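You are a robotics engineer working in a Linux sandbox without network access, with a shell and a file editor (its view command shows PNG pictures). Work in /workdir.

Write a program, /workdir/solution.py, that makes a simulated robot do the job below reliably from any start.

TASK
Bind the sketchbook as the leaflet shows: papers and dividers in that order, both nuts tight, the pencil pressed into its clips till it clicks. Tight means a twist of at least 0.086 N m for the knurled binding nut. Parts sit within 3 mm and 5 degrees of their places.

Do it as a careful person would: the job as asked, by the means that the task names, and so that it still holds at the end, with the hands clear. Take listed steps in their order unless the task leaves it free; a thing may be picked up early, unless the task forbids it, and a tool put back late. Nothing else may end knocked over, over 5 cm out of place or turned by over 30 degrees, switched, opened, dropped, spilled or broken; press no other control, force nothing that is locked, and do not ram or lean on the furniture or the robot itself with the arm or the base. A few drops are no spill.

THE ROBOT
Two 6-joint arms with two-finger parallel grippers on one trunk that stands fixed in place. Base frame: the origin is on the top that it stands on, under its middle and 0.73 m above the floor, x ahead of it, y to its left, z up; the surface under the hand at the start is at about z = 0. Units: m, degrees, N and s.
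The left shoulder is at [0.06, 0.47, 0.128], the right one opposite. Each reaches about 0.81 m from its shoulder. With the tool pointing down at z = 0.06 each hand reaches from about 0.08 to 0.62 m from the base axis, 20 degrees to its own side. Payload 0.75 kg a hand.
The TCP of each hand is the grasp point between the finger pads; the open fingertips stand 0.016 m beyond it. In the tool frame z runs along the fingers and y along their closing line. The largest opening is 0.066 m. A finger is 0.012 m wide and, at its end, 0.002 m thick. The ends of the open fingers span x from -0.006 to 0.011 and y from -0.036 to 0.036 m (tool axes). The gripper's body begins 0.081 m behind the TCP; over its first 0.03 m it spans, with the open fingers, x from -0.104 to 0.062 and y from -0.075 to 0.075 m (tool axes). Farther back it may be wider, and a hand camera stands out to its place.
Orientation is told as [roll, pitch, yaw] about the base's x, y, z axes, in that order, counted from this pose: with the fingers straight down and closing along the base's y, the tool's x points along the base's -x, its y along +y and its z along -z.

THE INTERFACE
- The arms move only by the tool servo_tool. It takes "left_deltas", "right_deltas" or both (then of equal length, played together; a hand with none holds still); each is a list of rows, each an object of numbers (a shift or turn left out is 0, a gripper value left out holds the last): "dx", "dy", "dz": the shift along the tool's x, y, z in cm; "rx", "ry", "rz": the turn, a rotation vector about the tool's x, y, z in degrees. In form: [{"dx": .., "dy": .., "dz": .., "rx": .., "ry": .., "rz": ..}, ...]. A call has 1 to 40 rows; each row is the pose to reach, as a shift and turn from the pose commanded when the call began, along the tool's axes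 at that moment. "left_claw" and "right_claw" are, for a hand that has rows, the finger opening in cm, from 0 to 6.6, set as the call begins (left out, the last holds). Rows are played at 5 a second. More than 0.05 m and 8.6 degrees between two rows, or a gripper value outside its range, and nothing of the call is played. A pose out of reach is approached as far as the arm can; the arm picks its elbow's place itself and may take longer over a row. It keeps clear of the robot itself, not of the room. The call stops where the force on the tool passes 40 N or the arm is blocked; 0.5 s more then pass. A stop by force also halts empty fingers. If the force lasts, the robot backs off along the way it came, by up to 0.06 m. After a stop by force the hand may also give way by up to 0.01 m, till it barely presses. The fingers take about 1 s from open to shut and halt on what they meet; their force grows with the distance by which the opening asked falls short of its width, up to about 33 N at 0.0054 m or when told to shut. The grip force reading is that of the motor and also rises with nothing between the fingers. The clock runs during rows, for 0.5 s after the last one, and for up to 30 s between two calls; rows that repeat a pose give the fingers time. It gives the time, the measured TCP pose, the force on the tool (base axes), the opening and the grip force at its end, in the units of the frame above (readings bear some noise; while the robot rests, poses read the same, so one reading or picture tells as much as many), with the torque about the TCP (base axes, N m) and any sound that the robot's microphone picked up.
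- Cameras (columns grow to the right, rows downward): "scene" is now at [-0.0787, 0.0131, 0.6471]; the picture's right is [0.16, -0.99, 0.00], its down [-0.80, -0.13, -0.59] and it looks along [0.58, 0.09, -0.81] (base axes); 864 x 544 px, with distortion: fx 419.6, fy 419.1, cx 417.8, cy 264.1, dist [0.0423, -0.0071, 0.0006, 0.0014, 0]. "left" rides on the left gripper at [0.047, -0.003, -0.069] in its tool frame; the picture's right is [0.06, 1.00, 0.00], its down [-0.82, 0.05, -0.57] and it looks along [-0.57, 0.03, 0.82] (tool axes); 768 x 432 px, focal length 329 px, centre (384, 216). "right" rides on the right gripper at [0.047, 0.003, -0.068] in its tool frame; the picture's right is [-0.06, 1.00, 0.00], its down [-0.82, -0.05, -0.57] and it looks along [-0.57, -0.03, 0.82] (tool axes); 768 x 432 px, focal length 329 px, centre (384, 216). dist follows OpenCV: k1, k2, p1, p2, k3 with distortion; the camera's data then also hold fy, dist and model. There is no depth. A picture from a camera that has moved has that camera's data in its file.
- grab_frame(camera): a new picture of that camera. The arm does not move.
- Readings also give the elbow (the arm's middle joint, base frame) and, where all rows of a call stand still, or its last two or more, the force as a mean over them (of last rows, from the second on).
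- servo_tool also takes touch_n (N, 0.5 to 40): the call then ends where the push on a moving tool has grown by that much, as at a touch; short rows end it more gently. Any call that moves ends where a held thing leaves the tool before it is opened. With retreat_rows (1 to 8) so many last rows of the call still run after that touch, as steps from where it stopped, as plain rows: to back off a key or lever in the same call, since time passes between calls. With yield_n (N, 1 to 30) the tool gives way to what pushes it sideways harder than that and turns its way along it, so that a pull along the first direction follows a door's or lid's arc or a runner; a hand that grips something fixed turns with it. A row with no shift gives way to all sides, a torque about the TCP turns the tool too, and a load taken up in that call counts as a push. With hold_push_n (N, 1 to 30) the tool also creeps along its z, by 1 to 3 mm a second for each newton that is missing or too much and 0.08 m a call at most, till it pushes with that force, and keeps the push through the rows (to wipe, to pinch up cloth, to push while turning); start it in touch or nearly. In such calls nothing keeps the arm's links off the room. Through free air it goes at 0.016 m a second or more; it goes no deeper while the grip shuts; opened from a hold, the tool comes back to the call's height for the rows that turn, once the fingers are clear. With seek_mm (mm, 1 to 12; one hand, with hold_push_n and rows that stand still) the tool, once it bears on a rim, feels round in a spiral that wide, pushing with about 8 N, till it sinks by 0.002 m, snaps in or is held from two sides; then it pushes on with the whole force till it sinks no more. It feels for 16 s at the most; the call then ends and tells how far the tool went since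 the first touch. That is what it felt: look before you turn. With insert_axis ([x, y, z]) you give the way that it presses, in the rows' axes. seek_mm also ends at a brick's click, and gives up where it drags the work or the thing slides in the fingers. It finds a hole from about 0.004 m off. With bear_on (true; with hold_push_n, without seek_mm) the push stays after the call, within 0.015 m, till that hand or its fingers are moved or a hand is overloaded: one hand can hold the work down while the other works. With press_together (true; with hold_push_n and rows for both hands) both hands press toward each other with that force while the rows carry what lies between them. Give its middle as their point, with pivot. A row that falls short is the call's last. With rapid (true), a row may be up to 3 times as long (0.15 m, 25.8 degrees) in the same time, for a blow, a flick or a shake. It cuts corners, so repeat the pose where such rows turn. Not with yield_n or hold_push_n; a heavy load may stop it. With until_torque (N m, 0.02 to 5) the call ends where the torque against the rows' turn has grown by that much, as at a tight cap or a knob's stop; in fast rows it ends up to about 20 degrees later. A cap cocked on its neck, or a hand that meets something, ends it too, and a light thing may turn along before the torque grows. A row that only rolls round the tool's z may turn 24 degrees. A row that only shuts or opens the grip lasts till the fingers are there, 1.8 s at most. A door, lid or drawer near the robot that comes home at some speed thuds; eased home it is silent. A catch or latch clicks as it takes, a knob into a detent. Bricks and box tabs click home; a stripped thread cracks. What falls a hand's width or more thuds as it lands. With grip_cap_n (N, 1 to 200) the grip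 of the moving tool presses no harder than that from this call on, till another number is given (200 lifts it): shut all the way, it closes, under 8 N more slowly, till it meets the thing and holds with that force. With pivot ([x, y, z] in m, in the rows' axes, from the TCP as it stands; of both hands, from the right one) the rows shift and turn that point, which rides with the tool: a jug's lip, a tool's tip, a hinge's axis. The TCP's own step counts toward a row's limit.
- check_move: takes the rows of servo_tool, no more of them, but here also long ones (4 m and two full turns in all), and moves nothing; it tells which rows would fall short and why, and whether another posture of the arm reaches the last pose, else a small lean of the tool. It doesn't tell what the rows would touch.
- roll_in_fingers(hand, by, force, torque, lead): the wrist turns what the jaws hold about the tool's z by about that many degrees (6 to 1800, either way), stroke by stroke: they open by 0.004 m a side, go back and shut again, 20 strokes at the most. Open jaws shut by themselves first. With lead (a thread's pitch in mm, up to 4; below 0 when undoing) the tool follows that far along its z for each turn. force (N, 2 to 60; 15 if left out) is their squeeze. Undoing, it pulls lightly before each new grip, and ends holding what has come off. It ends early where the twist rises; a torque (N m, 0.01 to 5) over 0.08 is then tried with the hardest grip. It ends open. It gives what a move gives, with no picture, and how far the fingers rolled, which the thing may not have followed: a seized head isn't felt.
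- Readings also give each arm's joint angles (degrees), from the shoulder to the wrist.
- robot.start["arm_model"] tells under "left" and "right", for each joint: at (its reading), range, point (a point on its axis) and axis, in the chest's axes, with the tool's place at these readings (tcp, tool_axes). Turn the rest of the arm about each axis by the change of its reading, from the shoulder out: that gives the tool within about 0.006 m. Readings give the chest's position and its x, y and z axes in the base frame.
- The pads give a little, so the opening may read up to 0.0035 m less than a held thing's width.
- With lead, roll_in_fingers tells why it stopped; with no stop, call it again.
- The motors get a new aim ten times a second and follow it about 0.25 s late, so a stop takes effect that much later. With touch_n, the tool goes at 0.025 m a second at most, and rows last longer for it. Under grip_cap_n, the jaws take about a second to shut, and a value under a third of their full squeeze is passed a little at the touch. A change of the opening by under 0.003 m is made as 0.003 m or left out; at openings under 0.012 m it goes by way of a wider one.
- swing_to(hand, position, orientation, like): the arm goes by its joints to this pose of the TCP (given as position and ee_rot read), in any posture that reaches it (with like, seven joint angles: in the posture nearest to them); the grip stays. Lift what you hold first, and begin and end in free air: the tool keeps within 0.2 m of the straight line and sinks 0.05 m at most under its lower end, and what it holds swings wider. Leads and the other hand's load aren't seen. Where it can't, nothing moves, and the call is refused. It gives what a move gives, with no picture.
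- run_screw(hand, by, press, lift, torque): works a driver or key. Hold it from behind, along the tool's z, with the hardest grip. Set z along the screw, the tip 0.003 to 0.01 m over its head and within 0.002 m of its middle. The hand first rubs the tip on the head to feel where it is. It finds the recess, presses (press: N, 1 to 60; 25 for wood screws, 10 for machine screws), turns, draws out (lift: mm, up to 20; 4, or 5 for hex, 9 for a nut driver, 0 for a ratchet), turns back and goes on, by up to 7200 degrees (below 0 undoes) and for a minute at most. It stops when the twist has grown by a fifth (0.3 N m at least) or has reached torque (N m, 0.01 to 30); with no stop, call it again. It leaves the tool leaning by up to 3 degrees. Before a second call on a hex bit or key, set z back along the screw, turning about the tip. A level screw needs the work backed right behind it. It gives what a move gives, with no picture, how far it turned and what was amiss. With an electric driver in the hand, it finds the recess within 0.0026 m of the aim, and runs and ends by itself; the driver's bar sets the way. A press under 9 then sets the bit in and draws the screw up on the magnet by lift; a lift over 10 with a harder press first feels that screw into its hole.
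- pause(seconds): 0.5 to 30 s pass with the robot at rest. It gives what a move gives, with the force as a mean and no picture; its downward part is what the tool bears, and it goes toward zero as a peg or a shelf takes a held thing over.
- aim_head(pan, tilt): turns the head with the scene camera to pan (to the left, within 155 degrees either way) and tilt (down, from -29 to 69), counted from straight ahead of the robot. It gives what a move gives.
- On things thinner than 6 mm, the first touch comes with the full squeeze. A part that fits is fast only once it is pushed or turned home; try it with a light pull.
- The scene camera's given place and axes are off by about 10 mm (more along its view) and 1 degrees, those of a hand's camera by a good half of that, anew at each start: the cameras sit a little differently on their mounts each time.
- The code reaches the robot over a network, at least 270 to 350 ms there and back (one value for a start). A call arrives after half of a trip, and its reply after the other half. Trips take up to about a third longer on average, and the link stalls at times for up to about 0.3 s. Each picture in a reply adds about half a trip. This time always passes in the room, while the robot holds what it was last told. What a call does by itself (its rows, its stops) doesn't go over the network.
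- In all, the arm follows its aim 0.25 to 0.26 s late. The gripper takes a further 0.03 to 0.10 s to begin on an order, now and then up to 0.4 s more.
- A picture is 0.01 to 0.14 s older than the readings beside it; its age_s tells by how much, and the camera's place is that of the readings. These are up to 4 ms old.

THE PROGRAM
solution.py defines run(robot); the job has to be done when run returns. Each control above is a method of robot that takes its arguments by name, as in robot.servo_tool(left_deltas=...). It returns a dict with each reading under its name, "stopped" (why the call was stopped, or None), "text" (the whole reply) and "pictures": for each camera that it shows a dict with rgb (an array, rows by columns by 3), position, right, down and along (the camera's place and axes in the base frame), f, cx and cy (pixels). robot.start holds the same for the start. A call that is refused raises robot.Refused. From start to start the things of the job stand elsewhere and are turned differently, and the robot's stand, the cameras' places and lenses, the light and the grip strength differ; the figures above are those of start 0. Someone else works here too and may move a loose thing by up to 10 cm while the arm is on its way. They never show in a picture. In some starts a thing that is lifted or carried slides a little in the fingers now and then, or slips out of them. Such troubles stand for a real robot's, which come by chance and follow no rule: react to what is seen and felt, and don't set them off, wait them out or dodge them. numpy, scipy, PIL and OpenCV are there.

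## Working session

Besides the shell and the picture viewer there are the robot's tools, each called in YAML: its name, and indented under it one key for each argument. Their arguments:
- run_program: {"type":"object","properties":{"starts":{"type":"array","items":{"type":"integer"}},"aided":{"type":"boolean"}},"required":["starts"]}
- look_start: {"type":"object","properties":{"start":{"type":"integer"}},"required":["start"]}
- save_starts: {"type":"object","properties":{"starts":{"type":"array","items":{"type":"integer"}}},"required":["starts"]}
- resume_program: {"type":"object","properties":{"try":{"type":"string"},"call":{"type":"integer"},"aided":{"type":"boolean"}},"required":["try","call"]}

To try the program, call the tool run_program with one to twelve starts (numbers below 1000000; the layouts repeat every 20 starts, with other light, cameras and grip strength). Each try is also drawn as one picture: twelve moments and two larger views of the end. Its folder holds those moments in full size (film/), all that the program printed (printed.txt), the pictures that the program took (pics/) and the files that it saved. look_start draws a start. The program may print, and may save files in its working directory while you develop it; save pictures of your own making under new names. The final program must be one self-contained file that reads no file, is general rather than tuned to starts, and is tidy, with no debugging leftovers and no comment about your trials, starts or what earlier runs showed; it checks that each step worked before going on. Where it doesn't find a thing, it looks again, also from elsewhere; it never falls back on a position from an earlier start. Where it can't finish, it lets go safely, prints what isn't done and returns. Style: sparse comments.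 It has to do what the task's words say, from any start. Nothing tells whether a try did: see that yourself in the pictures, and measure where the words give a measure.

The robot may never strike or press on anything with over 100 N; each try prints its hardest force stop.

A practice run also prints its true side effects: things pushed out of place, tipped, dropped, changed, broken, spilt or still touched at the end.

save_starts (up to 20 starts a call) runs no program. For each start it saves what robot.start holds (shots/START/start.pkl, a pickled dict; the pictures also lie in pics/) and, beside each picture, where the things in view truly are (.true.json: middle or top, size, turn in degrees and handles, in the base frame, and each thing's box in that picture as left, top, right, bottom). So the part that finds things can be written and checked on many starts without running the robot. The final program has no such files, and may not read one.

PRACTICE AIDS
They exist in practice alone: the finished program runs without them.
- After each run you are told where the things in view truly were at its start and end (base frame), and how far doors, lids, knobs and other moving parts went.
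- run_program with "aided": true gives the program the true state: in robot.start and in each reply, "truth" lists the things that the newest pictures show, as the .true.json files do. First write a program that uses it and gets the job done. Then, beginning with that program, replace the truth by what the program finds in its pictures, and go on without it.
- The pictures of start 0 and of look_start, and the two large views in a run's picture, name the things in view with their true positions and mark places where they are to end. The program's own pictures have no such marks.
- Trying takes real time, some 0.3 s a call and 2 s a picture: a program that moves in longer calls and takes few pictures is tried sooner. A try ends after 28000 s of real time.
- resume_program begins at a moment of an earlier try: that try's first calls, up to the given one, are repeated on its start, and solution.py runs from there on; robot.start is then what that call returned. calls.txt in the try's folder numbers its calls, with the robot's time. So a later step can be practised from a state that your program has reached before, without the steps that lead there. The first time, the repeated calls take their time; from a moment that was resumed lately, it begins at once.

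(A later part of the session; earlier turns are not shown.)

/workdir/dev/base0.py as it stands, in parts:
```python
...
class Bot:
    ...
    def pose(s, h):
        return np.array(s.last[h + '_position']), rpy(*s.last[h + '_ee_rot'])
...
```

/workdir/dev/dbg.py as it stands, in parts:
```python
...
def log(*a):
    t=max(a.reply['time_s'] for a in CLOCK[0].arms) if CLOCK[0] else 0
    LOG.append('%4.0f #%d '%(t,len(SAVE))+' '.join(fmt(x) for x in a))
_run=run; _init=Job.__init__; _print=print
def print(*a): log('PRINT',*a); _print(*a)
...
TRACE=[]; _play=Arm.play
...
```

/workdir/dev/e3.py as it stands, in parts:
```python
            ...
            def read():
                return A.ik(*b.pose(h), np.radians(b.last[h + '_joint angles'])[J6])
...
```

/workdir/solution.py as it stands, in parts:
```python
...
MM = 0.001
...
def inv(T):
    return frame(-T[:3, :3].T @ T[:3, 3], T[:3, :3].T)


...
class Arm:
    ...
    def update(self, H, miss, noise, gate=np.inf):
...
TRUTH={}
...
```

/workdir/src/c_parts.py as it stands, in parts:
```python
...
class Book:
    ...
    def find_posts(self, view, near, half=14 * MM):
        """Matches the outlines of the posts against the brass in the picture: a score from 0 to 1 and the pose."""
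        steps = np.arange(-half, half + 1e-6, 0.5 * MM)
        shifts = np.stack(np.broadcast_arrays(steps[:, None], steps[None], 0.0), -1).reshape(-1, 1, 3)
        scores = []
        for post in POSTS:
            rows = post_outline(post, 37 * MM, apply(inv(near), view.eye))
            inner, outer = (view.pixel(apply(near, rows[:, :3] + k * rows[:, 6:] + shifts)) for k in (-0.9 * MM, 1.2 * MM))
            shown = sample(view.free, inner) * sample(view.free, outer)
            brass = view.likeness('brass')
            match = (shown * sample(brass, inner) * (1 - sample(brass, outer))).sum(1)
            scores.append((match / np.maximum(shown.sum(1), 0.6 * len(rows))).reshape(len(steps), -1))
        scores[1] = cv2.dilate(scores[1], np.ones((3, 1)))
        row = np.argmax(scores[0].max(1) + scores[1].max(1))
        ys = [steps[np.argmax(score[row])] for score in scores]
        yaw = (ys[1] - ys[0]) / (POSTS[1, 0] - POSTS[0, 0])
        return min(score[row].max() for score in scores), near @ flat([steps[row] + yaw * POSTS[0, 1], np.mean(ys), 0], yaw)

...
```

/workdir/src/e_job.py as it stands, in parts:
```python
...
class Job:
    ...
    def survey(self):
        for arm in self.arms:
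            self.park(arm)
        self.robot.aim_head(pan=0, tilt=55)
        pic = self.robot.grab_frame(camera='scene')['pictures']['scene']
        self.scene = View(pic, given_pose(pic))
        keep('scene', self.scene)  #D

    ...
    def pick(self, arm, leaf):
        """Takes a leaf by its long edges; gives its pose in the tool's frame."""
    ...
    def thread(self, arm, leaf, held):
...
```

```bash
cd /workdir && cat src/d_arm.py
```

```text
JOINTS = [0, 1, 3, 4, 5, 6]
OPEN = 66 * MM
TIP = 16.5 * MM
# One finger in the tool frame, with y counted from its pad: both corners of its tip and a point up each edge.
FINGER = np.array([[8.6, 0.4, 17.4], [-1.2, -0.1, 16.0], [15.6, 18.1, -20.0], [-18.3, 4.7, -30.0]]) * MM


def fingers(opening):
    return [(FINGER + [0, opening / 2, 0]) * [1, side, 1] for side in (1, -1)]


def finger_edges(opening):
    rows = []
    for side, (a, b, c, d) in zip((1, -1), fingers(opening)):
        rows += [line(a, b, EZ, 1.5 * MM), line(a, c, EY * side, 1.5 * MM), line(b, d, -EY * side, 2 * MM)]
    return np.vstack(rows)


class Arm:
    """One arm with its camera. It learns the errors of its joints and makes up for their friction."""

    def __init__(self, robot, side):
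        self.robot, self.side, self.sign = robot, side, 1 if side == 'left' else -1
        model, chest = robot.start['arm_model'][side], np.array(robot.start['chest position'])
        self.zero = np.radians(model['at'])[JOINTS]
        self.limits = np.radians(model['range'])[JOINTS]
        self.points = np.array(model['point'])[JOINTS] + chest
        self.axes = unit(np.array(model['axis'])[JOINTS])
        self.home = frame(model['tcp'] + chest, Rotation.from_matrix(np.transpose(model['tool_axes'])).as_matrix())
        self.mount = inv(self.home) @ given_pose(robot.start['pictures'][side])
        self.mount[:3, 3] = np.array([46.8, -2.9 * self.sign, -69]) * MM
        # Six joint offsets, the camera's shift and turn on its mount, and x, y and yaw of a landmark.
        self.errors = np.zeros(15)
        self.doubt = np.diag(np.r_[np.array([1, 0.6, 1, 2.5, 2.5, 2.5]) * DEG, [5 * MM] * 3, [0.6 * DEG] * 3, 0, 0, 0] ** 2)
        self.trim = np.zeros((2, 6))
        self.aim = None
        self.base = np.eye(4)
        self.take(robot.start)

    def chain(self, q):
        T, axes, points = self.base, [], []
        for axis, point, angle in zip(self.axes, self.points, q - self.zero):
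            axes.append(T[:3, :3] @ axis)
            points.append(apply(T, point))
            R = rot(axis * angle)
            T = T @ frame(point - R @ point, R)
        return T @ self.home, np.array(axes), np.array(points)

    def fk(self, q):
        return self.chain(q)[0]

    def ik(self, goal, q):
        for _ in range(40):
            T, axes, points = self.chain(q)
            J = np.vstack([np.cross(axes, T[:3, 3] - points).T, axes.T])
            change = np.linalg.solve(J.T @ J + 1e-6 * np.eye(6), J.T @ gap(T, goal))
            q = q + change * min(1, 0.3 / max(np.abs(change).max(), 1e-9))
            if np.abs(change).max() < 1e-5:
                break
        return q

    @property
    def tool(self):
        return self.fk(self.q + self.errors[:6])

    def camera(self, q):
        return self.fk(q + self.errors[:6]) @ self.mount @ frame(self.errors[6:9], rot(self.errors[9:12]))

    def solve(self, goal):
        """The joint readings at which the tool is truly at goal, or None."""
        q = self.q + self.errors[:6]
        here, there = (np.arctan2(*(T[:3, 3] - self.points[0])[1::-1]) for T in (self.tool, goal))
        q[0] += wrap(there - here) * self.axes[0, 2]
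        q[5] += yaw_of(inv(self.fk(q)) @ goal) * np.sign(self.axes[5] @ self.home[:3, 2])
        q = self.ik(goal, q)
        missed = norm(gap(self.fk(q), goal))
        q = q - self.errors[:6]
        q[5] = wrap(q[5])
        inside = np.all((q > self.limits[:, 0] + 2 * DEG) & (q < self.limits[:, 1] - 2 * DEG))
        return q if inside and missed < 1e-3 else None

    def take(self, reply):
        self.reply = reply
        R = Rotation.from_euler('xyz', reply[self.side + '_ee_rot'], degrees=True).as_matrix() @ DOWN
        pose = self.base @ frame(reply[self.side + '_position'], R)
        self.q = self.ik(pose, np.radians(reply[self.side + '_joint angles'])[JOINTS])
        self.opening = reply[self.side + '_opening']

    def slack(self, q):
        """How far each joint's aim must lead it to move it down or up."""
        points = self.chain(q)[2]
        out = norm((points[4] - points[0])[:2])
        return np.array([[-0.15, -0.1 - 4.9 * out, -0.7, -0.15, -0.2, -0.2],
                         [0.15, 0.3 - 1.1 * out, 0.0, 0.15, 0.2, 0.2]]) * DEG + self.trim

    def swing(self, q):
        """Goes by the joints, after which the commanded pose is known exactly."""
        aim = q + self.slack(q)[0] * [0, 1, 1, 0, 0, 0]
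        T = inv(self.base) @ self.fk(aim)
        angles = Rotation.from_matrix(T[:3, :3] @ DOWN).as_euler('xyz', degrees=True)
        self.take(self.robot.swing_to(hand=self.side, position=T[:3, 3].tolist(), orientation=angles.tolist(),
                                      like=np.degrees(np.insert(aim, 2, 0)).tolist()))
        self.aim = aim

    def send(self, steps, **options):
        rows = [dict(zip(('dx', 'dy', 'dz', 'rx', 'ry', 'rz'), np.r_[D[:3, 3] * 100, rotvec(D[:3, :3]) / DEG].tolist()))
                for D in steps]
        self.take(self.robot.servo_tool(**{self.side + '_deltas': rows}, **options))

    def play(self, aims, **options):
        path = [self.aim]
        for aim in aims:
            d = gap(self.fk(path[-1]), self.fk(aim))
            n = 1 + int(max(norm(d[:3]) / (45 * MM), norm(d[3:]) / (8 * DEG)))
            path += list(np.linspace(path[-1], aim, n + 1)[1:])
        for i in range(1, len(path), 40):
            base = inv(self.fk(self.aim))
            self.send([base @ self.fk(aim) for aim in path[i:i + 40]], **options)
            self.aim = path[i:i + 40][-1]
            if self.reply['stopped']:
                self.aim = self.q
                raise Trouble(f'the {self.side} arm was stopped: {self.reply["stopped"]}')

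    def move(self, *goals, pace=0.035, **options):
        """Goes through these poses in straight lines."""
        q, lead, aims = self.q, self.aim - self.q, []
        for goal in goals:
            end = self.solve(goal)
            if end is None:
                raise Trouble(f'the {self.side} arm cannot reach {np.round(goal[:3, 3], 2)}')
            start, origin = q, self.fk(q + self.errors[:6])[:3, 3]
            n = 1 + int(1.4 * max(norm(goal[:3, 3] - origin) / pace, np.abs(end - start).max() / (8 * DEG)))
            for s in np.sin(np.arange(1, n + 1) / n * np.pi / 2) ** 2:
                seed = start + s * (end - start) + self.errors[:6]
                pose = frame(origin + s * (goal[:3, 3] - origin), self.fk(seed)[:3, :3])
                last, q = q, self.ik(pose, seed) - self.errors[:6]
                lead = np.clip(lead + 25 * (q - last), *self.slack(q))
                aims.append(q + lead)
        self.play(aims + aims[-1:] * 3, **options)
        edges, late = self.slack(q), q - self.q
        for side in (0, 1):
            sliding = (lead == edges[side]) & (np.abs(q - start) > DEG) & (np.abs(late) < 0.6 * DEG)
            self.trim[side] += 0.3 * late * sliding

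    def steps(self, goal, point):
        """Joint changes that take a point of the tool to its place in goal, and how the first three move it.

        The wrist moves in jerks, so it is left alone where it is nearly right.
        """
        q = self.q + self.errors[:6]
        T, axes, points = self.chain(q)
        change = self.ik(goal, q) - q
        change[3:] *= np.abs(change[3:]) > np.array([0.6, 0.7, 0.25]) * DEG
        J = np.cross(axes, apply(T, point) - points).T
        change[:3] = np.linalg.solve(J[:, :3], apply(goal, point) - apply(T, point) - J[:, 3:] @ change[3:])
        return change, J[:, :3]

    def nudge(self, change, rows=2):
        """Pushes the joints that are to move past their friction, and leaves the others where it holds them best."""
        lead, (low, high) = self.aim - self.q, self.slack(self.q)
        push = np.where(change > 0, np.clip(lead, high - 0.05 * DEG, high + 0.3 * DEG),
                        np.clip(lead, low - 0.3 * DEG, low + 0.05 * DEG))
        lead = np.where(change == 0, (low + high) / 2, push)
        self.play([self.q + lead + change * min(1, (k + 1) / max(1, rows - 2)) for k in range(rows)])

    def line_up(self, goal, point=np.zeros(3), tolerance=0.4 * MM, hover=(3.5 * MM, 10 * MM), tries=14):
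        """Holds a point above its place in goal, so that lowering the shoulder alone takes it there."""
        for _ in range(tries):
            change, J = self.steps(goal, point)
            above = -change[1] * J[2, 1]
            change[:3] *= np.abs(change[:3]) * np.linalg.norm(J[:2], axis=0) > tolerance
            change[1] = 0 if hover[0] < above < hover[1] else (np.mean(hover) - above) / J[2, 1]
            if not change.any():
                return True
            self.nudge(change)
        return False

    def sink(self, z, point=np.zeros(3)):
        """Lowers a point of the tool to this height by the shoulder alone."""
        rate = self.steps(self.tool, point)[1][2, 1]
        self.nudge(np.eye(6)[1] * (z - apply(self.tool, point)[2]) / rate, 7)

    def land(self, goal, point=np.zeros(3), tolerance=0.8 * MM, short=MM):
        """Comes straight down to goal from just above it."""
        self.move(shifted(goal, EZ * 6 * MM), pace=0.01)
        self.line_up(goal, point, tolerance, tries=8)
        z = apply(goal, point)[2]
        for _ in range(3):
            if apply(self.tool, point)[2] > z + short:
                self.sink(z, point)

    def miss(self, goal, point=np.zeros(3)):
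        T = self.tool
        return np.r_[apply(goal, point) - apply(T, point), gap(T, goal)[3:]]

    def grip(self, opening, force=200):
        self.play([self.q + self.slack(self.q).mean(0)] * 5, **{self.side + '_claw': opening * 100}, grip_cap_n=force)

    def look(self):
        pic = self.robot.grab_frame(camera=self.side)['pictures'][self.side]
        view = View(pic, self.camera(self.q))
        for finger in fingers(self.opening):
            a, b, c, d = view.pixel(apply(self.tool, finger))
            view.hide(np.array([a, b, a + 8 * (c - a), b + 8 * (d - b)]), flat=True)
        return view

    def update(self, H, miss, noise, gate=np.inf):
        S = H @ self.doubt @ H.T + noise
        if miss @ np.linalg.solve(S, miss) > gate:
            return False
        gain = self.doubt @ H.T @ np.linalg.inv(S)
        self.errors = self.errors + gain @ miss
        self.doubt = self.doubt - gain @ S @ gain.T
        return True

    def find_fingers(self):
        """Learns where the camera sits on the hand from the outline of the open fingers."""
        pic = self.robot.grab_frame(camera=self.side)['pictures'][self.side]
        view, rows = View(pic, self.mount), finger_edges(OPEN)
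        light = cv2.GaussianBlur(view.tone[..., 2], (0, 0), 1.7)
        uv = view.pixel(rows[:, :3])
        normal = unit(view.pixel(rows[:, :3] + 1e-4 * rows[:, 3:6]) - uv)[:, ::-1] * [1, -1]
        normal *= np.sign((normal * (view.pixel(rows[:, :3] + 1e-4 * rows[:, 6:]) - uv)).sum(1))[:, None]
        shifts = np.mgrid[-16:17, -16:17, -20:21:4].reshape(3, -1).T * MM @ self.mount[:3, :3].T
        uv = view.pixel(rows[:, :3] + shifts[:, None])
        contrast = np.clip(sample(light, uv + 4 * normal) - sample(light, uv - 4 * normal), -0.5, 0.5)
        best = shifts[np.argmax(contrast @ (1 + 2 * rows[:, 8]))]
        rows[:, 2] -= TIP
        found = fit(view, lambda eye: rows, frame(best + EZ * TIP), spread(6, 6, 1, 1), (6, 3, 2.5))
        H = np.hstack([np.zeros((6, 6)), camera_effect(view.pose, found.pose), np.zeros((6, 3))])
        noise = np.linalg.inv(found.info + np.eye(6)) + np.diag(spread(0.3, 0.3, 2, 2) ** 2)
        return found.share > 0.6 and self.update(H, gap(found.pose, frame(EZ * TIP)), noise)

    def learn(self, view, found, height, same):
        """Learns from a thing that lies level at a known height; same if it is the one last seen, unmoved."""
        self.doubt[:6, :6] += np.eye(6) * (0.05 * DEG) ** 2
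        if not same:
            self.errors[12:] = [*found.pose[:2, 3], yaw_of(found.pose)]
            self.doubt[12:], self.doubt[:, 12:] = 0, 0
            self.doubt[12:, 12:] = np.diag([0.03, 0.03, 0.2]) ** 2
        _, axes, points = self.chain(self.q + self.errors[:6])
        joints = np.vstack([np.cross(axes, found.pose[:3, 3] - points).T, axes.T])
        H = np.hstack([joints, camera_effect(view.pose, found.pose), -np.eye(6)[:, [0, 1, 5]]])
        noise = np.linalg.inv(found.info + np.eye(6)) + np.diag(spread(0.3, 0.5, 0.3, 0.15) ** 2)
        if not self.update(H, gap(found.pose, flat([*self.errors[12:14], height], self.errors[14])), noise, 40):
            return same and self.learn(view, found, height, False)
        found.pose = self.camera(self.q) @ inv(view.pose) @ found.pose
        view.pose = self.camera(self.q)
        return True


def camera_effect(camera, thing):
    """How a shift and a turn of the camera move the pose at which it sees a thing."""
    R = camera[:3, :3]
    return np.block([[R, np.cross(R.T, thing[:3, 3] - camera[:3, 3]).T], [np.zeros((3, 3)), R]])
```

```bash
cd /workdir && cat src/e_job.py dev/dbg.py dev/build.sh dev/lib.py dev/show.py dev/x2.py
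```

```text
BENCH = flat([0.22, 0.015, 0], -90 * DEG)
CRUISE = 0.085


def grasp(T, flip, along, depth):
    """The tool's pose for a grip across a thing's long edges, with the fingertips depth below its underside."""
    return T @ flat([0, 0, 0], np.pi * flip) @ hand_down([along, 0, TIP - depth], 0)


def level(T, z):
    return flat([*T[:2, 3], z], yaw_of(T))


def turned(T):
    return T @ flat([0, 0, 0], np.pi)


def raised(T, z):
    return shifted(T, EZ * max(0, z - T[2, 3]))


class Job:
    def __init__(self, robot):
        self.robot = robot
        self.left, self.right = self.arms = [Arm(robot, side) for side in ('left', 'right')]
        self.book = Book()
        self.leaves = [Leaf('white block', 'white', 8 * MM, 20), Leaf('red divider', 'red', 2 * MM, 8, tab=True),
                       Leaf('brown block', 'brown', 8 * MM, 20), Leaf('yellow divider', 'yellow', 2 * MM, 8, tab=True),
                       Leaf('black block', 'black', 8 * MM, 20), Leaf('front cover', 'blue', 4 * MM, 20),
                       Leaf('spine strip', 'walnut', 4 * MM, 20, 16 * MM)]
        self.scene = None

    def travel(self, arm, goal, height=CRUISE):
        """Goes up, across and down, once the other arm is out of the way."""
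        other = self.arms[arm is self.left]
        if abs(other.tool[1, 3] - goal[1, 3]) < 0.3 or other.tool[1, 3] * other.sign < 0.2:
            self.park(other, 0.33 if goal[1, 3] * other.sign < 0.06 else 0.5)
        self.cross(arm, goal, height)

    def cross(self, arm, goal, height=CRUISE):
        way = [raised(T, height) for T in (arm.tool, goal) if T[2, 3] < height - 3 * MM]
        arm.move(*way, goal)

    def park(self, arm, out=0.5):
        self.cross(arm, hand_down([0.3, out * arm.sign, 0.22 if out > 0.4 else 0.15], -(out < 0.4) * arm.sign * 90 * DEG))

    def survey(self):
        for arm in self.arms:
            self.park(arm)
        self.robot.aim_head(pan=0, tilt=55)
        pic = self.robot.grab_frame(camera='scene')['pictures']['scene']
        self.scene = View(pic, given_pose(pic))
        keep('scene', self.scene)  #D

    def spot(self, leaf, z):
        """Finds a leaf in the scene picture; of the covers only the front one has a label in its middle."""
        def allowed(places):
            blue = sample(cv2.blur(self.scene.likeness('blue'), (3, 3)), self.scene.pixel(places))
            return 1 if leaf.colour != 'blue' else blue if leaf is self.book.leaves[0] else 1 - 0.7 * blue
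        score, top = find_bar(self.scene, leaf.colour, (LENGTH, leaf.width), np.array([0.3, 0, z + leaf.thick]),
                              (0.22, 0.5), np.arange(-180, 0, 4) * DEG, 2.5 * MM, allowed)
        log('spot', leaf.name, score, top[:3, 3] * 1e3, yaw_of(top) / DEG)  #D
        if score < 0.3:
            raise Trouble(f'the {leaf.name} is not in sight')
        return shifted(top, -EZ * leaf.thick)

    def free_place(self):
        """Where on the table the book has room and both arms reach it well."""
        res = 2.5 * MM
        table, _, grid = self.scene.plan(self.scene.likeness('table'), BENCH[:3, 3], (0.2, 0.25), res)
        under = np.all(np.abs(apply(inv(self.book.pose), grid)[..., :2]) < [LENGTH / 2 + 8 * MM, WIDTH / 2 + 8 * MM], -1)
        bare = cv2.morphologyEx(((table > 0.3) | under).astype(np.uint8), cv2.MORPH_CLOSE, np.ones((4, 4)))
        room = cv2.erode(bare, np.ones((int((LENGTH + 16 * MM) / res), int(WIDTH / res))))
        room = cv2.distanceTransform(room, cv2.DIST_L2, 3) * res
        cost = np.linalg.norm((grid - BENCH[:3, 3]) * [1, 1.5, 0], axis=2) + 4 * np.maximum(0, 30 * MM - room) + (room == 0)
        k = np.unravel_index(np.argmin(cost + (grid[..., 0] < 0.16)), cost.shape)
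        log('free', grid[k] * 1e3, room[k] * 1e3)  #D
        return frame(grid[k], BENCH[:3, :3])

    def see_book(self, arm, learn=None):
        book, view = self.book, arm.look()
        seat = book.seat(book.top)
        score, guess = find_leaf(view, book.top, book.pose @ seat, 0.04, 9)
        if score < 0.4:
            keep('nobook', view)  #D
            raise Trouble('the book is not where it was')
        found = max((book.fit(view, T @ inv(seat), spread(10, 10, 4, 4)) for T in (guess, turned(guess))),
                    key=lambda f: book.find_posts(view, f.pose, 3 * MM)[0])
        if learn is not None:
            arm.learn(view, found, 0, learn)
        log('book', score, found.share, gap(book.pose, found.pose) * U6, arm.errors[:6] / DEG)  #D
        keep('book', view, T=found.pose, n=len(book.leaves))  #D
        book.pose = level(found.pose, 0)

    def place_book(self):
        """Moves the book to where both arms can work on it."""
        book = self.book
        seen = book.pose
        arm = self.arms[int(seen[1, 3] < 0.01)]

        def best_flip(*poses):
            def cost(flip):
                qs = [arm.solve(raised(grasp(T, flip, 0, 0), CRUISE)) for T in poses]
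                return np.inf if any(q is None for q in qs) else sum(abs(q[5]) for q in qs) + np.ptp([q[5] for q in qs])
            return min((0, 1), key=cost)
        place = self.free_place()
        self.travel(arm, grasp(seen, best_flip(seen), -0.02, -0.075))
        self.see_book(arm, False)
        flip = best_flip(book.pose, place)
        for along, height in ((-0.02, 0.06), (0, 0.015)):
            self.cross(arm, grasp(book.pose, flip, along, -height), 0)
            self.see_book(arm, True)
        place = shifted(place, book.pose[:3, 3] - seen[:3, 3])
        start, end = (grasp(T, flip, 0, 0) for T in (book.pose, place))
        arm.land(shifted(start, -EZ * 0.5 * MM))
        log('at', arm.miss(start) * U6)  #D
        arm.grip(0, 20)
        log('opening', arm.opening)  #D
        arm.move(shifted(start, EZ * 0.045), shifted(end, EZ * 0.045), shifted(end, EZ * 6 * MM), pace=0.02)
        arm.move(shifted(end, -EZ * MM), pace=0.005)
        arm.grip(OPEN)
        book.pose = place
        arm.move(raised(end, CRUISE))

    def calibrate(self, arm):
        for k, (along, yaw, height) in enumerate([(-0.05, 0, 0.1), (-0.02, 35, 0.065), (-0.02, -35, 0.065), (0, 0, 0.065)]):
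            goal = self.book.pose @ flat([0, 0, 0], yaw * DEG) @ grasp(np.eye(4), arm is self.right, along, -height)
            if arm.solve(goal) is not None:
                self.travel(arm, goal, 0.07)
                self.see_book(arm, k > 0)

    def pick(self, arm, leaf):
        """Takes a leaf by its long edges; gives its pose in the tool's frame."""
        flip = arm is self.right
        for height in (0.06, 0.018):
            goal = shifted(grasp(leaf.pose, flip, -0.022, 2 * MM), EZ * height)
            self.travel(arm, goal, CRUISE * (height > 0.03))
            view = arm.look()
            score, guess = find_leaf(view, leaf, leaf.pose, 0.04, 9)
            found = fit_leaf(view, leaf, guess, spread(10, 1.5, 1, 4))
            sides = [stands_out(view, apply(T, leaf.holes + EZ * leaf.thick), HOLE_RADIUS) for T in (found.pose, turned(found.pose))]
            log(leaf.name, score, found.share, sides, gap(leaf.pose, found.pose) * U6)  #D
            keep('pick', view, T=found.pose, leaf=leaf.name)  #D
            leaf.pose = level(found.pose, RISER)
        goal = grasp(leaf.pose, flip, -0.022, 2 * MM)
        arm.grip(min(OPEN, leaf.width + 14 * MM))
        arm.land(goal, short=0.5 * MM)
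        log('at', arm.miss(goal) * U6)  #D
        goal = arm.tool
        arm.grip(0, leaf.squeeze)
        log('opening', arm.opening * 1e3, arm.reply[arm.side + '_grasp_force'])  #D
        return inv(goal) @ leaf.pose

    def see_held(self, arm, leaf, held):
        view = arm.look()
        found = fit_leaf(view, leaf, arm.tool @ held, spread(3, 3, 3, 3))
        log('  held', found.share, gap(held, inv(arm.tool) @ found.pose) * U6)  #D
        keep('held', view, T=found.pose, leaf=leaf.name)  #D
        view.hide(apply(found.pose, leaf.corners()))
        return view, inv(arm.tool) @ found.pose

    def thread(self, arm, leaf, held):
        book = self.book

        def over(z, aside=0):
            return book.pose @ frame([0, POSTS[0, 1] - leaf.holes[0, 1] - aside, POST_TOP + z]) @ inv(held)

        def holes():
            return apply(inv(book.pose) @ arm.tool @ held, leaf.holes) - POSTS - EZ * POST_TOP
        aside = 31 * MM if leaf.width == WIDTH else 19 * MM
        self.travel(arm, over(12 * MM, aside), 0.07)
        for attempt in range(6):
            arm.move(over(8 * MM, aside), pace=0.01)
            view, held = self.see_held(arm, leaf, held)
            score, guess = book.find_posts(view, book.pose)
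            found = book.fit_posts(view, guess, spread(10, 0.7, 0.4, 4))
            log('  posts', score, found.share, gap(book.pose, found.pose) * U6)  #D
            keep('posts', view, T=found.pose, n=len(book.leaves))  #D
            book.pose = shifted(level(found.pose, 0), apply(found.pose, POSTS.mean(0) + EZ * POST_TOP)
                                - apply(level(found.pose, 0), POSTS.mean(0) + EZ * POST_TOP))
            middle = apply(held, leaf.holes.mean(0))
            arm.move(over(7 * MM), pace=0.01)
            ok = arm.line_up(over(-0.5 * MM), middle)
            log('  lined', ok, holes().ravel() * 1e3)  #D
            for _ in range(2):
                arm.sink(apply(over(-4 * MM), middle)[2], middle)
                log('  down', holes().ravel() * 1e3)  #D
                if not -2.5 * MM < holes()[:, 2].mean() < -0.7 * MM:
                    break
            view, held = self.see_held(arm, leaf, held)
            log('  seen', holes().ravel() * 1e3)  #D
            if holes()[:, 2].max() < -1.8 * MM:
                break
            arm.move(shifted(arm.tool, EZ * 12 * MM), pace=0.01)
        else:
            raise Trouble(f'the {leaf.name} does not go onto the posts')
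        tips = -apply(inv(held), EZ * TIP)[2]
        goal = over(book.height + tips + 1.5 * MM - POST_TOP)
        arm.move(goal, pace=0.004)
        log('  lowered', holes().ravel() * 1e3, arm.miss(goal) * U6)  #D
        arm.grip(min(OPEN, leaf.width + 10 * MM))
        arm.move(raised(shifted(arm.tool, EZ * 0.03), 0.07), pace=0.015)
        arm.grip(OPEN)
        book.leaves.append(leaf)
        book.pose = level(book.pose, 0)
        arm.move(grasp(book.pose, arm is self.right, -0.03, -max(0.07, book.height + 0.05)))
        view = arm.look()
        seat = book.pose @ book.seat(leaf)
        found = fit_leaf(view, leaf, seat, spread(3, 3, 3, 3))
        log('  lies', found.share, gap(seat, found.pose) * U6)  #D
        keep('lies', view, T=found.pose, leaf=leaf.name, B=book.pose)  #D

    def do(self):
        for arm in self.arms:
            arm.swing(arm.solve(hand_down([0.3, 0.5 * arm.sign, 0.22], 0)))
            arm.find_fingers()
        self.survey()
        for leaf in self.leaves:
            leaf.pose = self.spot(leaf, RISER)
        self.book.pose = self.spot(self.book.top, 0)
        self.place_book()
        self.calibrate(self.right)
        seen = self.book.pose
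        self.calibrate(self.left)
        self.right.base = self.book.pose @ inv(seen)
        for leaf in self.leaves:
            arm = self.arms[int(leaf.pose[1, 3] < 0)]
            if leaf.width < WIDTH and yaw_of(leaf.pose) > -90 * DEG:
                leaf.pose = turned(leaf.pose)
            self.thread(arm, leaf, self.pick(arm, leaf))
        self.survey()


def run(robot):
    Job(robot).do()


import pickle
U6=np.r_[[1e3]*3,[1/DEG]*3]
np.set_printoptions(precision=2, suppress=True, linewidth=220)
SAVE=[]; LOG=[]; CLOCK=[None]
def keep(tag,view,**k):
    SAVE.append(dict(tag=tag,png=cv2.imencode('.png',view.rgb.astype(np.uint8))[1],pose=view.pose,free=cv2.imencode('.png',view.free.astype(np.uint8))[1],f=view.focal,c=view.centre,dist=view.dist,**k))
def fmt(x):
    if isinstance(x,(float,np.floating)): return '%.2f'%x
    if isinstance(x,(list,tuple)) and len(x) and isinstance(x[0],(float,np.floating)): x=np.array(x)
    if isinstance(x,np.ndarray): return '['+' '.join('%.2f'%v if abs(v)<10 else '%.1f'%v for v in x.ravel())+']'
    return str(x)
def log(*a):
    t=max(a.reply['time_s'] for a in CLOCK[0].arms) if CLOCK[0] else 0
    LOG.append('%4.0f #%d '%(t,len(SAVE))+' '.join(fmt(x) for x in a))
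_run=run; _init=Job.__init__; _print=print
def print(*a): log('PRINT',*a); _print(*a)
def init(self,robot): _init(self,robot); CLOCK[0]=self
Job.__init__=init
TRACE=[]; _play=Arm.play
def play(self,aims,**k):
    a0,q0=self.aim.copy(),self.q.copy()
    try: _play(self,aims,**k)
    finally: TRACE.append(dict(side=self.side,t=self.reply['time_s'],a0=a0,q0=q0,aims=np.array(aims),q=self.q.copy(),slack=self.slack(self.q),opt=list(k),tool=self.tool,F=self.reply[self.side+'_force']))
Arm.play=play
def run(robot):
    try: _run(robot)
    except BaseException:
        import traceback; LOG.append(traceback.format_exc()); raise
    finally:
        pickle.dump(TRACE,open('trace.pkl','wb')); pickle.dump(SAVE,open('views.pkl','wb')); open('log.txt','w').write('\n'.join(LOG)+'\n')
cd /workdir; cat src/*.py dev/dbg.py $1 > solution.py; python -c "import ast;ast.parse(open('solution.py').read())"
import pickle,glob,sys,time,os
for f in sorted(glob.glob('/workdir/src/*.py')): exec(compile(open(f).read(),f,'exec'))
np.set_printoptions(precision=2,suppress=True,linewidth=200)
class R_: pass
U6=np.r_[[1e3]*3,[1/DEG]*3]
def draw(view,items,gamma=0.75,scale=1):
    im=(np.clip(view.rgb[:,:,::-1]/255.,0,1)**gamma*255).astype(np.uint8).copy()
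    im[view.free<0.5]=(im[view.free<0.5]*0.75).astype(np.uint8)
    im=cv2.resize(im,None,fx=scale,fy=scale,interpolation=cv2.INTER_CUBIC)
    for shape,T in items:
        r=shape(apply(inv(T),view.eye)); uv=(view.pixel(apply(T,r[:,:3]))+0.5)*scale-0.5
        for u in uv: cv2.circle(im,tuple(np.round(u*4).astype(int)),4,(255,0,255),-1,cv2.LINE_AA,2)
    return im
def mont(ims,nc,out='/workdir/v/a.png',sc=1):
    ims=list(ims)
    while len(ims)%nc: ims.append(ims[0]*0)
    m=np.vstack([np.hstack(ims[i:i+nc]) for i in range(0,len(ims),nc)])
    cv2.imwrite(out,cv2.resize(m,None,fx=sc,fy=sc,interpolation=cv2.INTER_AREA))
def plot(series,w=480,h=320,title=''):
    im=np.full((h,w,3),255,np.uint8); X=np.concatenate([np.asarray(s[0],float) for s in series]); Y=np.concatenate([np.asarray(s[1],float) for s in series])
    x0,x1,y0,y1=X.min(),X.max()+1e-9,Y.min(),Y.max()+1e-9
    for k,(x,y) in enumerate(series):
        c=[(200,0,0),(0,0,200),(0,150,0),(0,0,0),(200,0,200)][k%5]
        P=np.c_[40+(np.asarray(x)-x0)/(x1-x0)*(w-50),h-20-(np.asarray(y)-y0)/(y1-y0)*(h-40)].astype(np.int32)
        cv2.polylines(im,[P],False,c,1,cv2.LINE_AA)
        for p in P: cv2.circle(im,tuple(int(v) for v in p),2,c,-1)
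    for t,p in (('%.2f'%y1,(0,24)),('%.2f'%y0,(0,h-22)),('%.2f'%x0,(40,h-4)),('%.2f'%x1,(w-50,h-4)),(title,(w//2,12))): cv2.putText(im,t,p,0,0.4,(0,0,0))
    return im
def log(*a): print(*a)
def keep(*a,**k): pass
def views(run=None): return pickle.load(open((run or last())+'/views.pkl','rb'))
def unkeep(d):
    if 'png' in d: d=dict(d,rgb=cv2.imdecode(d['png'],-1),free=cv2.imdecode(d['free'],-1))
    v=View(dict(rgb=d['rgb'],f=d['f'][0],fy=d['f'][1],cx=d['c'][0]+.5,cy=d['c'][1]+.5,dist=d.get('dist',np.zeros(5))),d['pose']); v.free=d['free'].astype('f4'); return v
def crop(v,items,at,scale=6,size=(384,384),gamma=0.75):
    u=np.round(v.pixel(at)).astype(int); w,h=size[0]//scale,size[1]//scale; x0,y0=u[0]-w//2,u[1]-h//2
    im=(np.clip(v.rgb[:,:,::-1]/255.,0,1)**gamma*255).astype(np.uint8); im=cv2.copyMakeBorder(im,400,400,400,400,0)
    x0=np.clip(x0,-399,v.rgb.shape[1]+399-w); y0=np.clip(y0,-399,v.rgb.shape[0]+399-h)
    im=cv2.resize(im[y0+400:y0+400+h,x0+400:x0+400+w],size,interpolation=cv2.INTER_CUBIC)
    for k,(shape,T) in enumerate(items):
        r=shape(apply(inv(T),v.eye)); uv=(v.pixel(apply(T,r[:,:3]))-[x0,y0]+0.5)*np.array(size)/[w,h]-0.5
        for p in uv: cv2.circle(im,tuple(np.round(p*4).astype(int)),5,[(255,0,255),(0,0,255),(255,255,0)][k%3],-1,cv2.LINE_AA,2)
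    return im
def last(): return sorted(glob.glob('/workdir/runs/*'))[-1]
exec(open('/workdir/dev/lib.py').read())
run=glob.glob('/workdir/runs/'+sys.argv[1]+'*')[0]; S=views(run); ims=[]
r=R_(); r.start=pickle.load(open('/workdir/shots/0/start.pkl','rb')); j=Job(r); L={l.name:l for l in j.leaves}
for k in sys.argv[4:]:
    d=S[int(k)]; v=unkeep(d); items=[]
    if 'leaf' in d: items=[(L[d['leaf']].shape,d['T'])]
    elif 'n' in d:
        b=Book(); b.leaves+=j.leaves[:d['n']-1]; items=[(b.shape,d['T'])]
    elif 'shape' in d: items=[(eval(d['shape']),T) for T in np.reshape(d['T'],(-1,4,4))]
    im=cv2.resize(draw(v,items),(768,432)); cv2.putText(im,k+' '+d['tag'],(4,16),0,0.6,(0,255,255),2); ims.append(im)
mont(ims,int(sys.argv[2]),sc=float(sys.argv[3]))
TRUTH={}
def do(self):
    robot=self.robot; gf=robot.grab_frame
    def grab(**k):
        r=gf(**k)
        for t in r.get('truth',[]): TRUTH[t['name']+(str(np.round(t['centre'],2)) if 'nut' in t['name'] else '')]=t
        return r
    class P:
        def __getattr__(s,n): return grab if n=='grab_frame' else getattr(robot,n)
    self.robot=self.left.robot=self.right.robot=P()
    for arm in self.arms:
        arm.swing(arm.solve(hand_down([0.3, 0.5 * arm.sign, 0.22], 0)))
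        arm.find_fingers()
    self.survey()
    self.book.pose = self.spot(self.book.top, 0)
    self.place_book()
    a=self.left; self.calibrate(a)
    t=TRUTH['back cover']; D=self.book.pose@inv(flat([*t['centre'][:2],0],t['yaw']*DEG)); log('D',D[:3,3]*1e3,yaw_of(D)/DEG)
    for x in (0.14,0.25,0.36,0.45):
        self.travel(a,hand_down([x,0.2,0.18],0)); keep('scan',a.look(),tool=a.tool)
    for k,t in list(TRUTH.items()):
        if 'nut' in k:
            p=apply(D,t['centre']); log(k,p*1e3,t)
            yaw=0 if p[0]<0.44 else -90*DEG if p[1]<0.3 else 90*DEG
            for h,dy in ((0.06,0),(0.032,0),(0.04,80*DEG)):
                if p[0]>0.44 and p[1]<0.3: h+=0.05
                try:
                    self.travel(a,hand_down(p+EZ*h,yaw+dy*(p[0]<0.44)),0.1*(h>0.05)); keep('nut',a.look(),p=p,tool=a.tool)
                except Trouble as e: print(e)
    t=TRUTH['orange pocket pencil']; p=apply(D,t['centre'])
    for h in (0.07,0.04):
        self.travel(a,hand_down(p+EZ*h-EX*0.02,t['yaw']*DEG),0.1*(h>0.05)); keep('pencil',a.look(),p=p,tool=a.tool)
    pickle.dump((TRUTH,D),open('truth.pkl','wb'))
Job.do=do
```

View /workdir/start0/pics/000_scene.png

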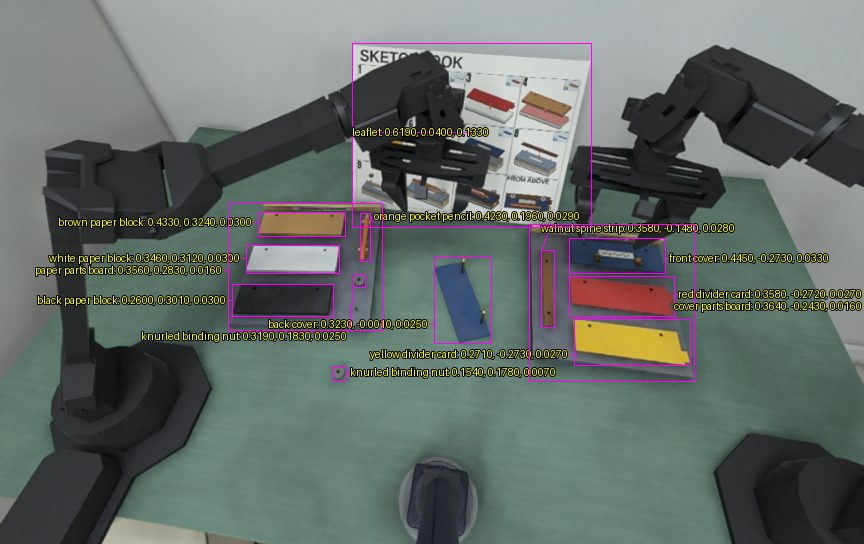

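```bash
cd /workdir && cat dev/t12.py; ls shots | tr '\n' ' '; python - <<'E'
import json,glob,numpy as np
for k in range(20):
    fs=glob.glob(f'/workdir/shots/{k}/**/*.true.json',recursive=True)
    seen={}
    for f in fs:
        d=json.load(open(f))
        L=d if isinstance(d,list) else d.get('things',d.get('truth'))
        for t in L:
            if 'nut' in t['name'] or 'pencil' in t['name']:
                seen[(t['name'][:12],tuple(np.round(t.get('centre',t.get('middle',[0,0,0])),3)))]=t
    print(k,[(a[0][:7],a[1]) for a in seen])
print(list(seen.values())[0])
E
```

```text
exec(open('/workdir/dev/lib.py').read())
ims=[]
for i in (1,5,7,8,10,14,18,19):
    run=f'/workdir/runs/013_start{i}'; S=views(run); TR,D=pickle.load(open(run+'/truth.pkl','rb'))
    N=[d for d in S if d['tag']=='nut']; P=[d['p'] for d in N[::3]]; foot=TR['leaflet']['centre'][0]-0.096
    for k in (0,3):
        t=time.time(); V=[unkeep(N[k]),unkeep(N[k+2])]
        sc,T=match_nut(V,N[k]['p'],10*MM); print(i,'close %.2f tilt %.0f'%(sc,tilt_of(T)/DEG),(T[:3,3]-N[k]['p'])*1e3,'%.1fs'%(time.time()-t))
    for k,d in enumerate(S):
        if d['tag']!='scan': continue
        v=unkeep(d); t=time.time()
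        F=find_nuts(v,lambda p:p[0]<foot and norm((p-v.eye)[:2])<0.26)
        o=[]
        for sc,T in F[:5]:
            hit=min(norm((T[:3,3]-p)[:2]) for p in P)<0.02
            o.append(('*' if hit else ' ')+'%.2f/%d'%(sc,tilt_of(T)/DEG))
            if sc>0.3:
                im=crop(v,[(nut_edges,T)] if 0 else [],T[:3,3],2,(120,120)); cv2.putText(im,f'{i}:{k} {sc:.2f} {tilt_of(T)/DEG:.0f}',(2,12),0,0.4,(0,255,255) if hit else (0,0,255),1); ims.append(im)
        print('   ',k,len(F),'vis',[int(v.shows(p[None])[0]) for p in P],' '.join(o),'%.1fs'%(time.time()-t))
mont(ims,14)
0 1 10 11 12 13 14 15 16 17 18 19 2 3 4 5 6 7 8 9 0 [('walnut ', (np.float64(0.358), np.float64(-0.148), np.float64(0.028))), ('knurled', (np.float64(0.154), np.float64(0.178), np.float64(0.007))), ('knurled', (np.float64(0.319), np.float64(0.183), np.float64(0.025))), ('orange ', (np.float64(0.423), np.float64(0.196), np.float64(0.029)))]
1 [('walnut ', (np.float64(0.356), np.float64(-0.068), np.float64(0.028))), ('knurled', (np.float64(0.238), np.float64(0.238), np.float64(0.025))), ('knurled', (np.float64(0.426), np.float64(0.196), np.float64(0.009))), ('orange ', (np.float64(0.398), np.float64(0.232), np.float64(0.029)))]
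2 [('walnut ', (np.float64(0.332), np.float64(-0.124), np.float64(0.028))), ('knurled', (np.float64(0.245), np.float64(0.18), np.float64(0.025))), ('knurled', (np.float64(0.3), np.float64(0.18), np.float64(0.025))), ('orange ', (np.float64(0.405), np.float64(0.18), np.float64(0.029)))]
3 [('walnut ', (np.float64(0.314), np.float64(-0.07), np.float64(0.028))), ('knurled', (np.float64(0.243), np.float64(0.238), np.float64(0.025))), ('knurled', (np.float64(0.312), np.float64(0.259), np.float64(0.025))), ('orange ', (np.float64(0.403), np.float64(0.241), np.float64(0.029)))]
4 [('walnut ', (np.float64(0.26), np.float64(-0.117), np.float64(0.028))), ('knurled', (np.float64(0.2), np.float64(0.188), np.float64(0.025))), ('knurled', (np.float64(0.255), np.float64(0.186), np.float64(0.025))), ('orange ', (np.float64(0.36), np.float64(0.182), np.float64(0.029)))]
5 [('walnut ', (np.float64(0.348), np.float64(-0.089), np.float64(0.028))), ('knurled', (np.float64(0.214), np.float64(0.24), np.float64(0.007))), ('knurled', (np.float64(0.314), np.float64(0.242), np.float64(0.025))), ('orange ', (np.float64(0.418), np.float64(0.253), np.float64(0.029)))]
6 [('walnut ', (np.float64(0.301), np.float64(-0.151), np.float64(0.028))), ('knurled', (np.float64(0.224), np.float64(0.234), np.float64(0.025))), ('knurled', (np.float64(0.321), np.float64(0.245), np.float64(0.025))), ('orange ', (np.float64(0.411), np.float64(0.227), np.float64(0.029)))]
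7 [('walnut ', (np.float64(0.341), np.float64(-0.198), np.float64(0.028))), ('knurled', (np.float64(0.194), np.float64(0.082), np.float64(0.007))), ('knurled', (np.float64(0.501), np.float64(0.111), np.float64(0.007))), ('orange ', (np.float64(0.405), np.float64(0.08), np.float64(0.029)))]
8 [('walnut ', (np.float64(0.282), np.float64(-0.22), np.float64(0.028))), ('knurled', (np.float64(0.234), np.float64(0.079), np.float64(0.025))), ('knurled', (np.float64(0.293), np.float64(0.023), np.float64(0.007))), ('orange ', (np.float64(0.394), np.float64(0.081), np.float64(0.029)))]
9 [('walnut ', (np.float64(0.261), np.float64(-0.116), np.float64(0.028))), ('knurled', (np.float64(0.134), np.float64(0.185), np.float64(0.007))), ('knurled', (np.float64(0.257), np.float64(0.185), np.float64(0.025))), ('orange ', (np.float64(0.376), np.float64(0.21), np.float64(0.029)))]
10 [('walnut ', (np.float64(0.222), np.float64(-0.101), np.float64(0.028))), ('knurled', (np.float64(0.102), np.float64(0.231), np.float64(0.007))), ('knurled', (np.float64(0.248), np.float64(0.196), np.float64(0.01))), ('orange ', (np.float64(0.355), np.float64(0.222), np.float64(0.029)))]
11 [('walnut ', (np.float64(0.273), np.float64(-0.142), np.float64(0.028))), ('knurled', (np.float64(0.106), np.float64(0.176), np.float64(0.007))), ('knurled', (np.float64(0.257), np.float64(0.182), np.float64(0.025))), ('orange ', (np.float64(0.375), np.float64(0.199), np.float64(0.029)))]
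12 [('walnut ', (np.float64(0.281), np.float64(-0.203), np.float64(0.028))), ('knurled', (np.float64(0.183), np.float64(0.137), np.float64(0.007))), ('knurled', (np.float64(0.314), np.float64(0.153), np.float64(0.025))), ('orange ', (np.float64(0.419), np.float64(0.159), np.float64(0.029)))]
13 [('walnut ', (np.float64(0.311), np.float64(-0.102), np.float64(0.028))), ('knurled', (np.float64(0.168), np.float64(0.205), np.float64(0.025))), ('knurled', (np.float64(0.25), np.float64(0.189), np.float64(0.025))), ('orange ', (np.float64(0.355), np.float64(0.18), np.float64(0.029)))]
14 [('walnut ', (np.float64(0.308), np.float64(-0.076), np.float64(0.028))), ('knurled', (np.float64(0.192), np.float64(0.228), np.float64(0.007))), ('orange ', (np.float64(0.412), np.float64(0.262), np.float64(0.029)))]
15 [('walnut ', (np.float64(0.335), np.float64(-0.118), np.float64(0.028))), ('knurled', (np.float64(0.223), np.float64(0.181), np.float64(0.025))), ('knurled', (np.float64(0.402), np.float64(0.106), np.float64(0.007))), ('orange ', (np.float64(0.383), np.float64(0.168), np.float64(0.029)))]
16 [('walnut ', (np.float64(0.326), np.float64(-0.145), np.float64(0.028))), ('knurled', (np.float64(0.224), np.float64(0.132), np.float64(0.007))), ('knurled', (np.float64(0.317), np.float64(0.16), np.float64(0.025))), ('orange ', (np.float64(0.414), np.float64(0.2), np.float64(0.029)))]
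17 [('walnut ', (np.float64(0.294), np.float64(-0.081), np.float64(0.028))), ('knurled', (np.float64(0.154), np.float64(0.232), np.float64(0.007))), ('knurled', (np.float64(0.299), np.float64(0.236), np.float64(0.025))), ('orange ', (np.float64(0.404), np.float64(0.23), np.float64(0.029)))]
18 [('walnut ', (np.float64(0.259), np.float64(-0.141), np.float64(0.028))), ('knurled', (np.float64(0.146), np.float64(0.186), np.float64(0.007))), ('knurled', (np.float64(0.469), np.float64(0.366), np.float64(0.007))), ('orange ', (np.float64(0.366), np.float64(0.225), np.float64(0.029)))]
19 [('walnut ', (np.float64(0.276), np.float64(-0.164), np.float64(0.028))), ('knurled', (np.float64(0.105), np.float64(0.128), np.float64(0.007))), ('knurled', (np.float64(0.44), np.float64(0.133), np.float64(0.009))), ('orange ', (np.float64(0.371), np.float64(0.163), np.float64(0.029)))]
{'name': 'walnut spine strip', 'centre': [0.276, -0.164, 0.028], 'size': [0.16, 0.016, 0.004], 'yaw': 4.0, 'tilt': 0, 'foot_top_z': [0.026, 0.03], 'box': [58, 0, 111, 64]}
```

```bash
cd /workdir && head -5 runs/011_start2/calls.txt && tail -3 runs/011_start2/calls.txt && python - <<'E'
import re
p='src/c_parts.py'; s=open(p).read()
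s=s.replace('''        """Matches the outlines of the posts against the brass in the picture: a score from 0 to 1 and the pose."""''','''        """Matches the outlines of the posts against the brass in the picture: their scores from 0 to 1 and the pose."""''')
s=s.replace("return min(score[row].max() for score in scores), near @","return [score[row].max() for score in scores], near @")
open(p,'w').write(s)
p='src/e_job.py'; s=open(p).read()
s=s.replace("key=lambda f: book.find_posts(view, f.pose, 3 * MM)[0])","key=lambda f: sum(book.find_posts(view, f.pose, 3 * MM)[0]))")
s=s.replace("""            self.thread(arm, leaf, self.pick(arm, leaf))
        self.survey()
""","""            self.thread(arm, leaf, self.pick(arm, leaf))
            mark(self, leaf.name)  #D
        self.survey()
        mark(self, 'stacked')  #D
""")
s=s.replace("""        self.right.base = self.book.pose @ inv(seen)
""","""        self.right.base = self.book.pose @ inv(seen)
        mark(self, 'ready')  #D
""")
open(p,'w').write(s)
p='dev/dbg.py'; s=open(p).read()
s=s.replace("def run(robot):\n    try: _run(robot)","""CALLS=[0]; TRUTH={}; MARKS={}; RESUME=None
class Proxy:
    def __init__(s,r): s._r=r
    def __getattr__(s,n):
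        f=getattr(s._r,n)
        if n in('start','Refused') or not callable(f): return f
        def call(**k):
            CALLS[0]+=1; r=f(**k)
            for t in r.get('truth',None) or []: TRUTH[t['name']+(str(np.round(t['centre'],2)) if 'nut' in t['name'] else '')]=t
            return r
        return call
def dump(o):
    if isinstance(o,(Job,Arm,Book,Leaf)):
        if id(o) in DUMPED: return {'@ref':id(o)}
        DUMPED.add(id(o)); return {'@':type(o).__name__,'@id':id(o),'d':{k:dump(v) for k,v in o.__dict__.items() if k!='robot'}}
    if isinstance(o,View): return None
    if isinstance(o,list): return [dump(x) for x in o]
    if isinstance(o,dict): return {k:dump(v) for k,v in o.items() if k!='pictures'}
    return o
def load(o,robot,seen):
    if isinstance(o,dict) and '@ref' in o: return seen[o['@ref']]
    if isinstance(o,dict) and '@' in o:
        x=seen[o['@id']]=object.__new__(globals()[o['@']]); x.robot=robot
        for k,v in o['d'].items(): setattr(x,k,load(v,robot,seen))
        return x
    if isinstance(o,list): return [load(x,robot,seen) for x in o]
    if isinstance(o,dict): return {k:load(v,robot,seen) for k,v in o.items()}
    return o
DUMPED=set()
def mark(job,name):
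    DUMPED.clear(); MARKS[name]=dict(call=CALLS[0],state=dump(job),truth=dict(TRUTH)); log('MARK',name,'call',CALLS[0])
def run(robot):
    robot=Proxy(robot)
    try:
        if RESUME:
            import base64; m=pickle.loads(base64.b64decode(RESUME)); CALLS[0]=m['call']; TRUTH.update(m['truth'])
            job=CLOCK[0]=load(m['state'],robot,{}); resumed(job)
        else: _run(robot)""")
s=s.replace("pickle.dump(TRACE,open('trace.pkl','wb'));","pickle.dump(MARKS,open('marks.pkl','wb')); pickle.dump(TRACE,open('trace.pkl','wb'));")
open(p,'w').write(s)
open('dev/res.py','w').write('''import pickle,sys,glob,base64,os
run=glob.glob('/workdir/runs/'+sys.argv[1]+'*')[0]; m=pickle.load(open(run+'/marks.pkl','rb'))[sys.argv[2]]
os.system('sh /workdir/dev/build.sh '+sys.argv[3])
open('/workdir/solution.py','a').write('\\nRESUME=%r\\n'%base64.b64encode(pickle.dumps(m)))
print(os.path.basename(run),'call',m['call'])
''')
open('dev/lib.py','a').write('def mark(*a): pass\n')
E
sh dev/build.sh
```

```text
1 2.4 s swing_to
2 2.7 s grab_frame
3 5.2 s swing_to
4 5.4 s grab_frame
5 7.4 s servo_tool
363 587.6 s servo_tool
364 588.9 s aim_head
365 589.2 s grab_frame
```

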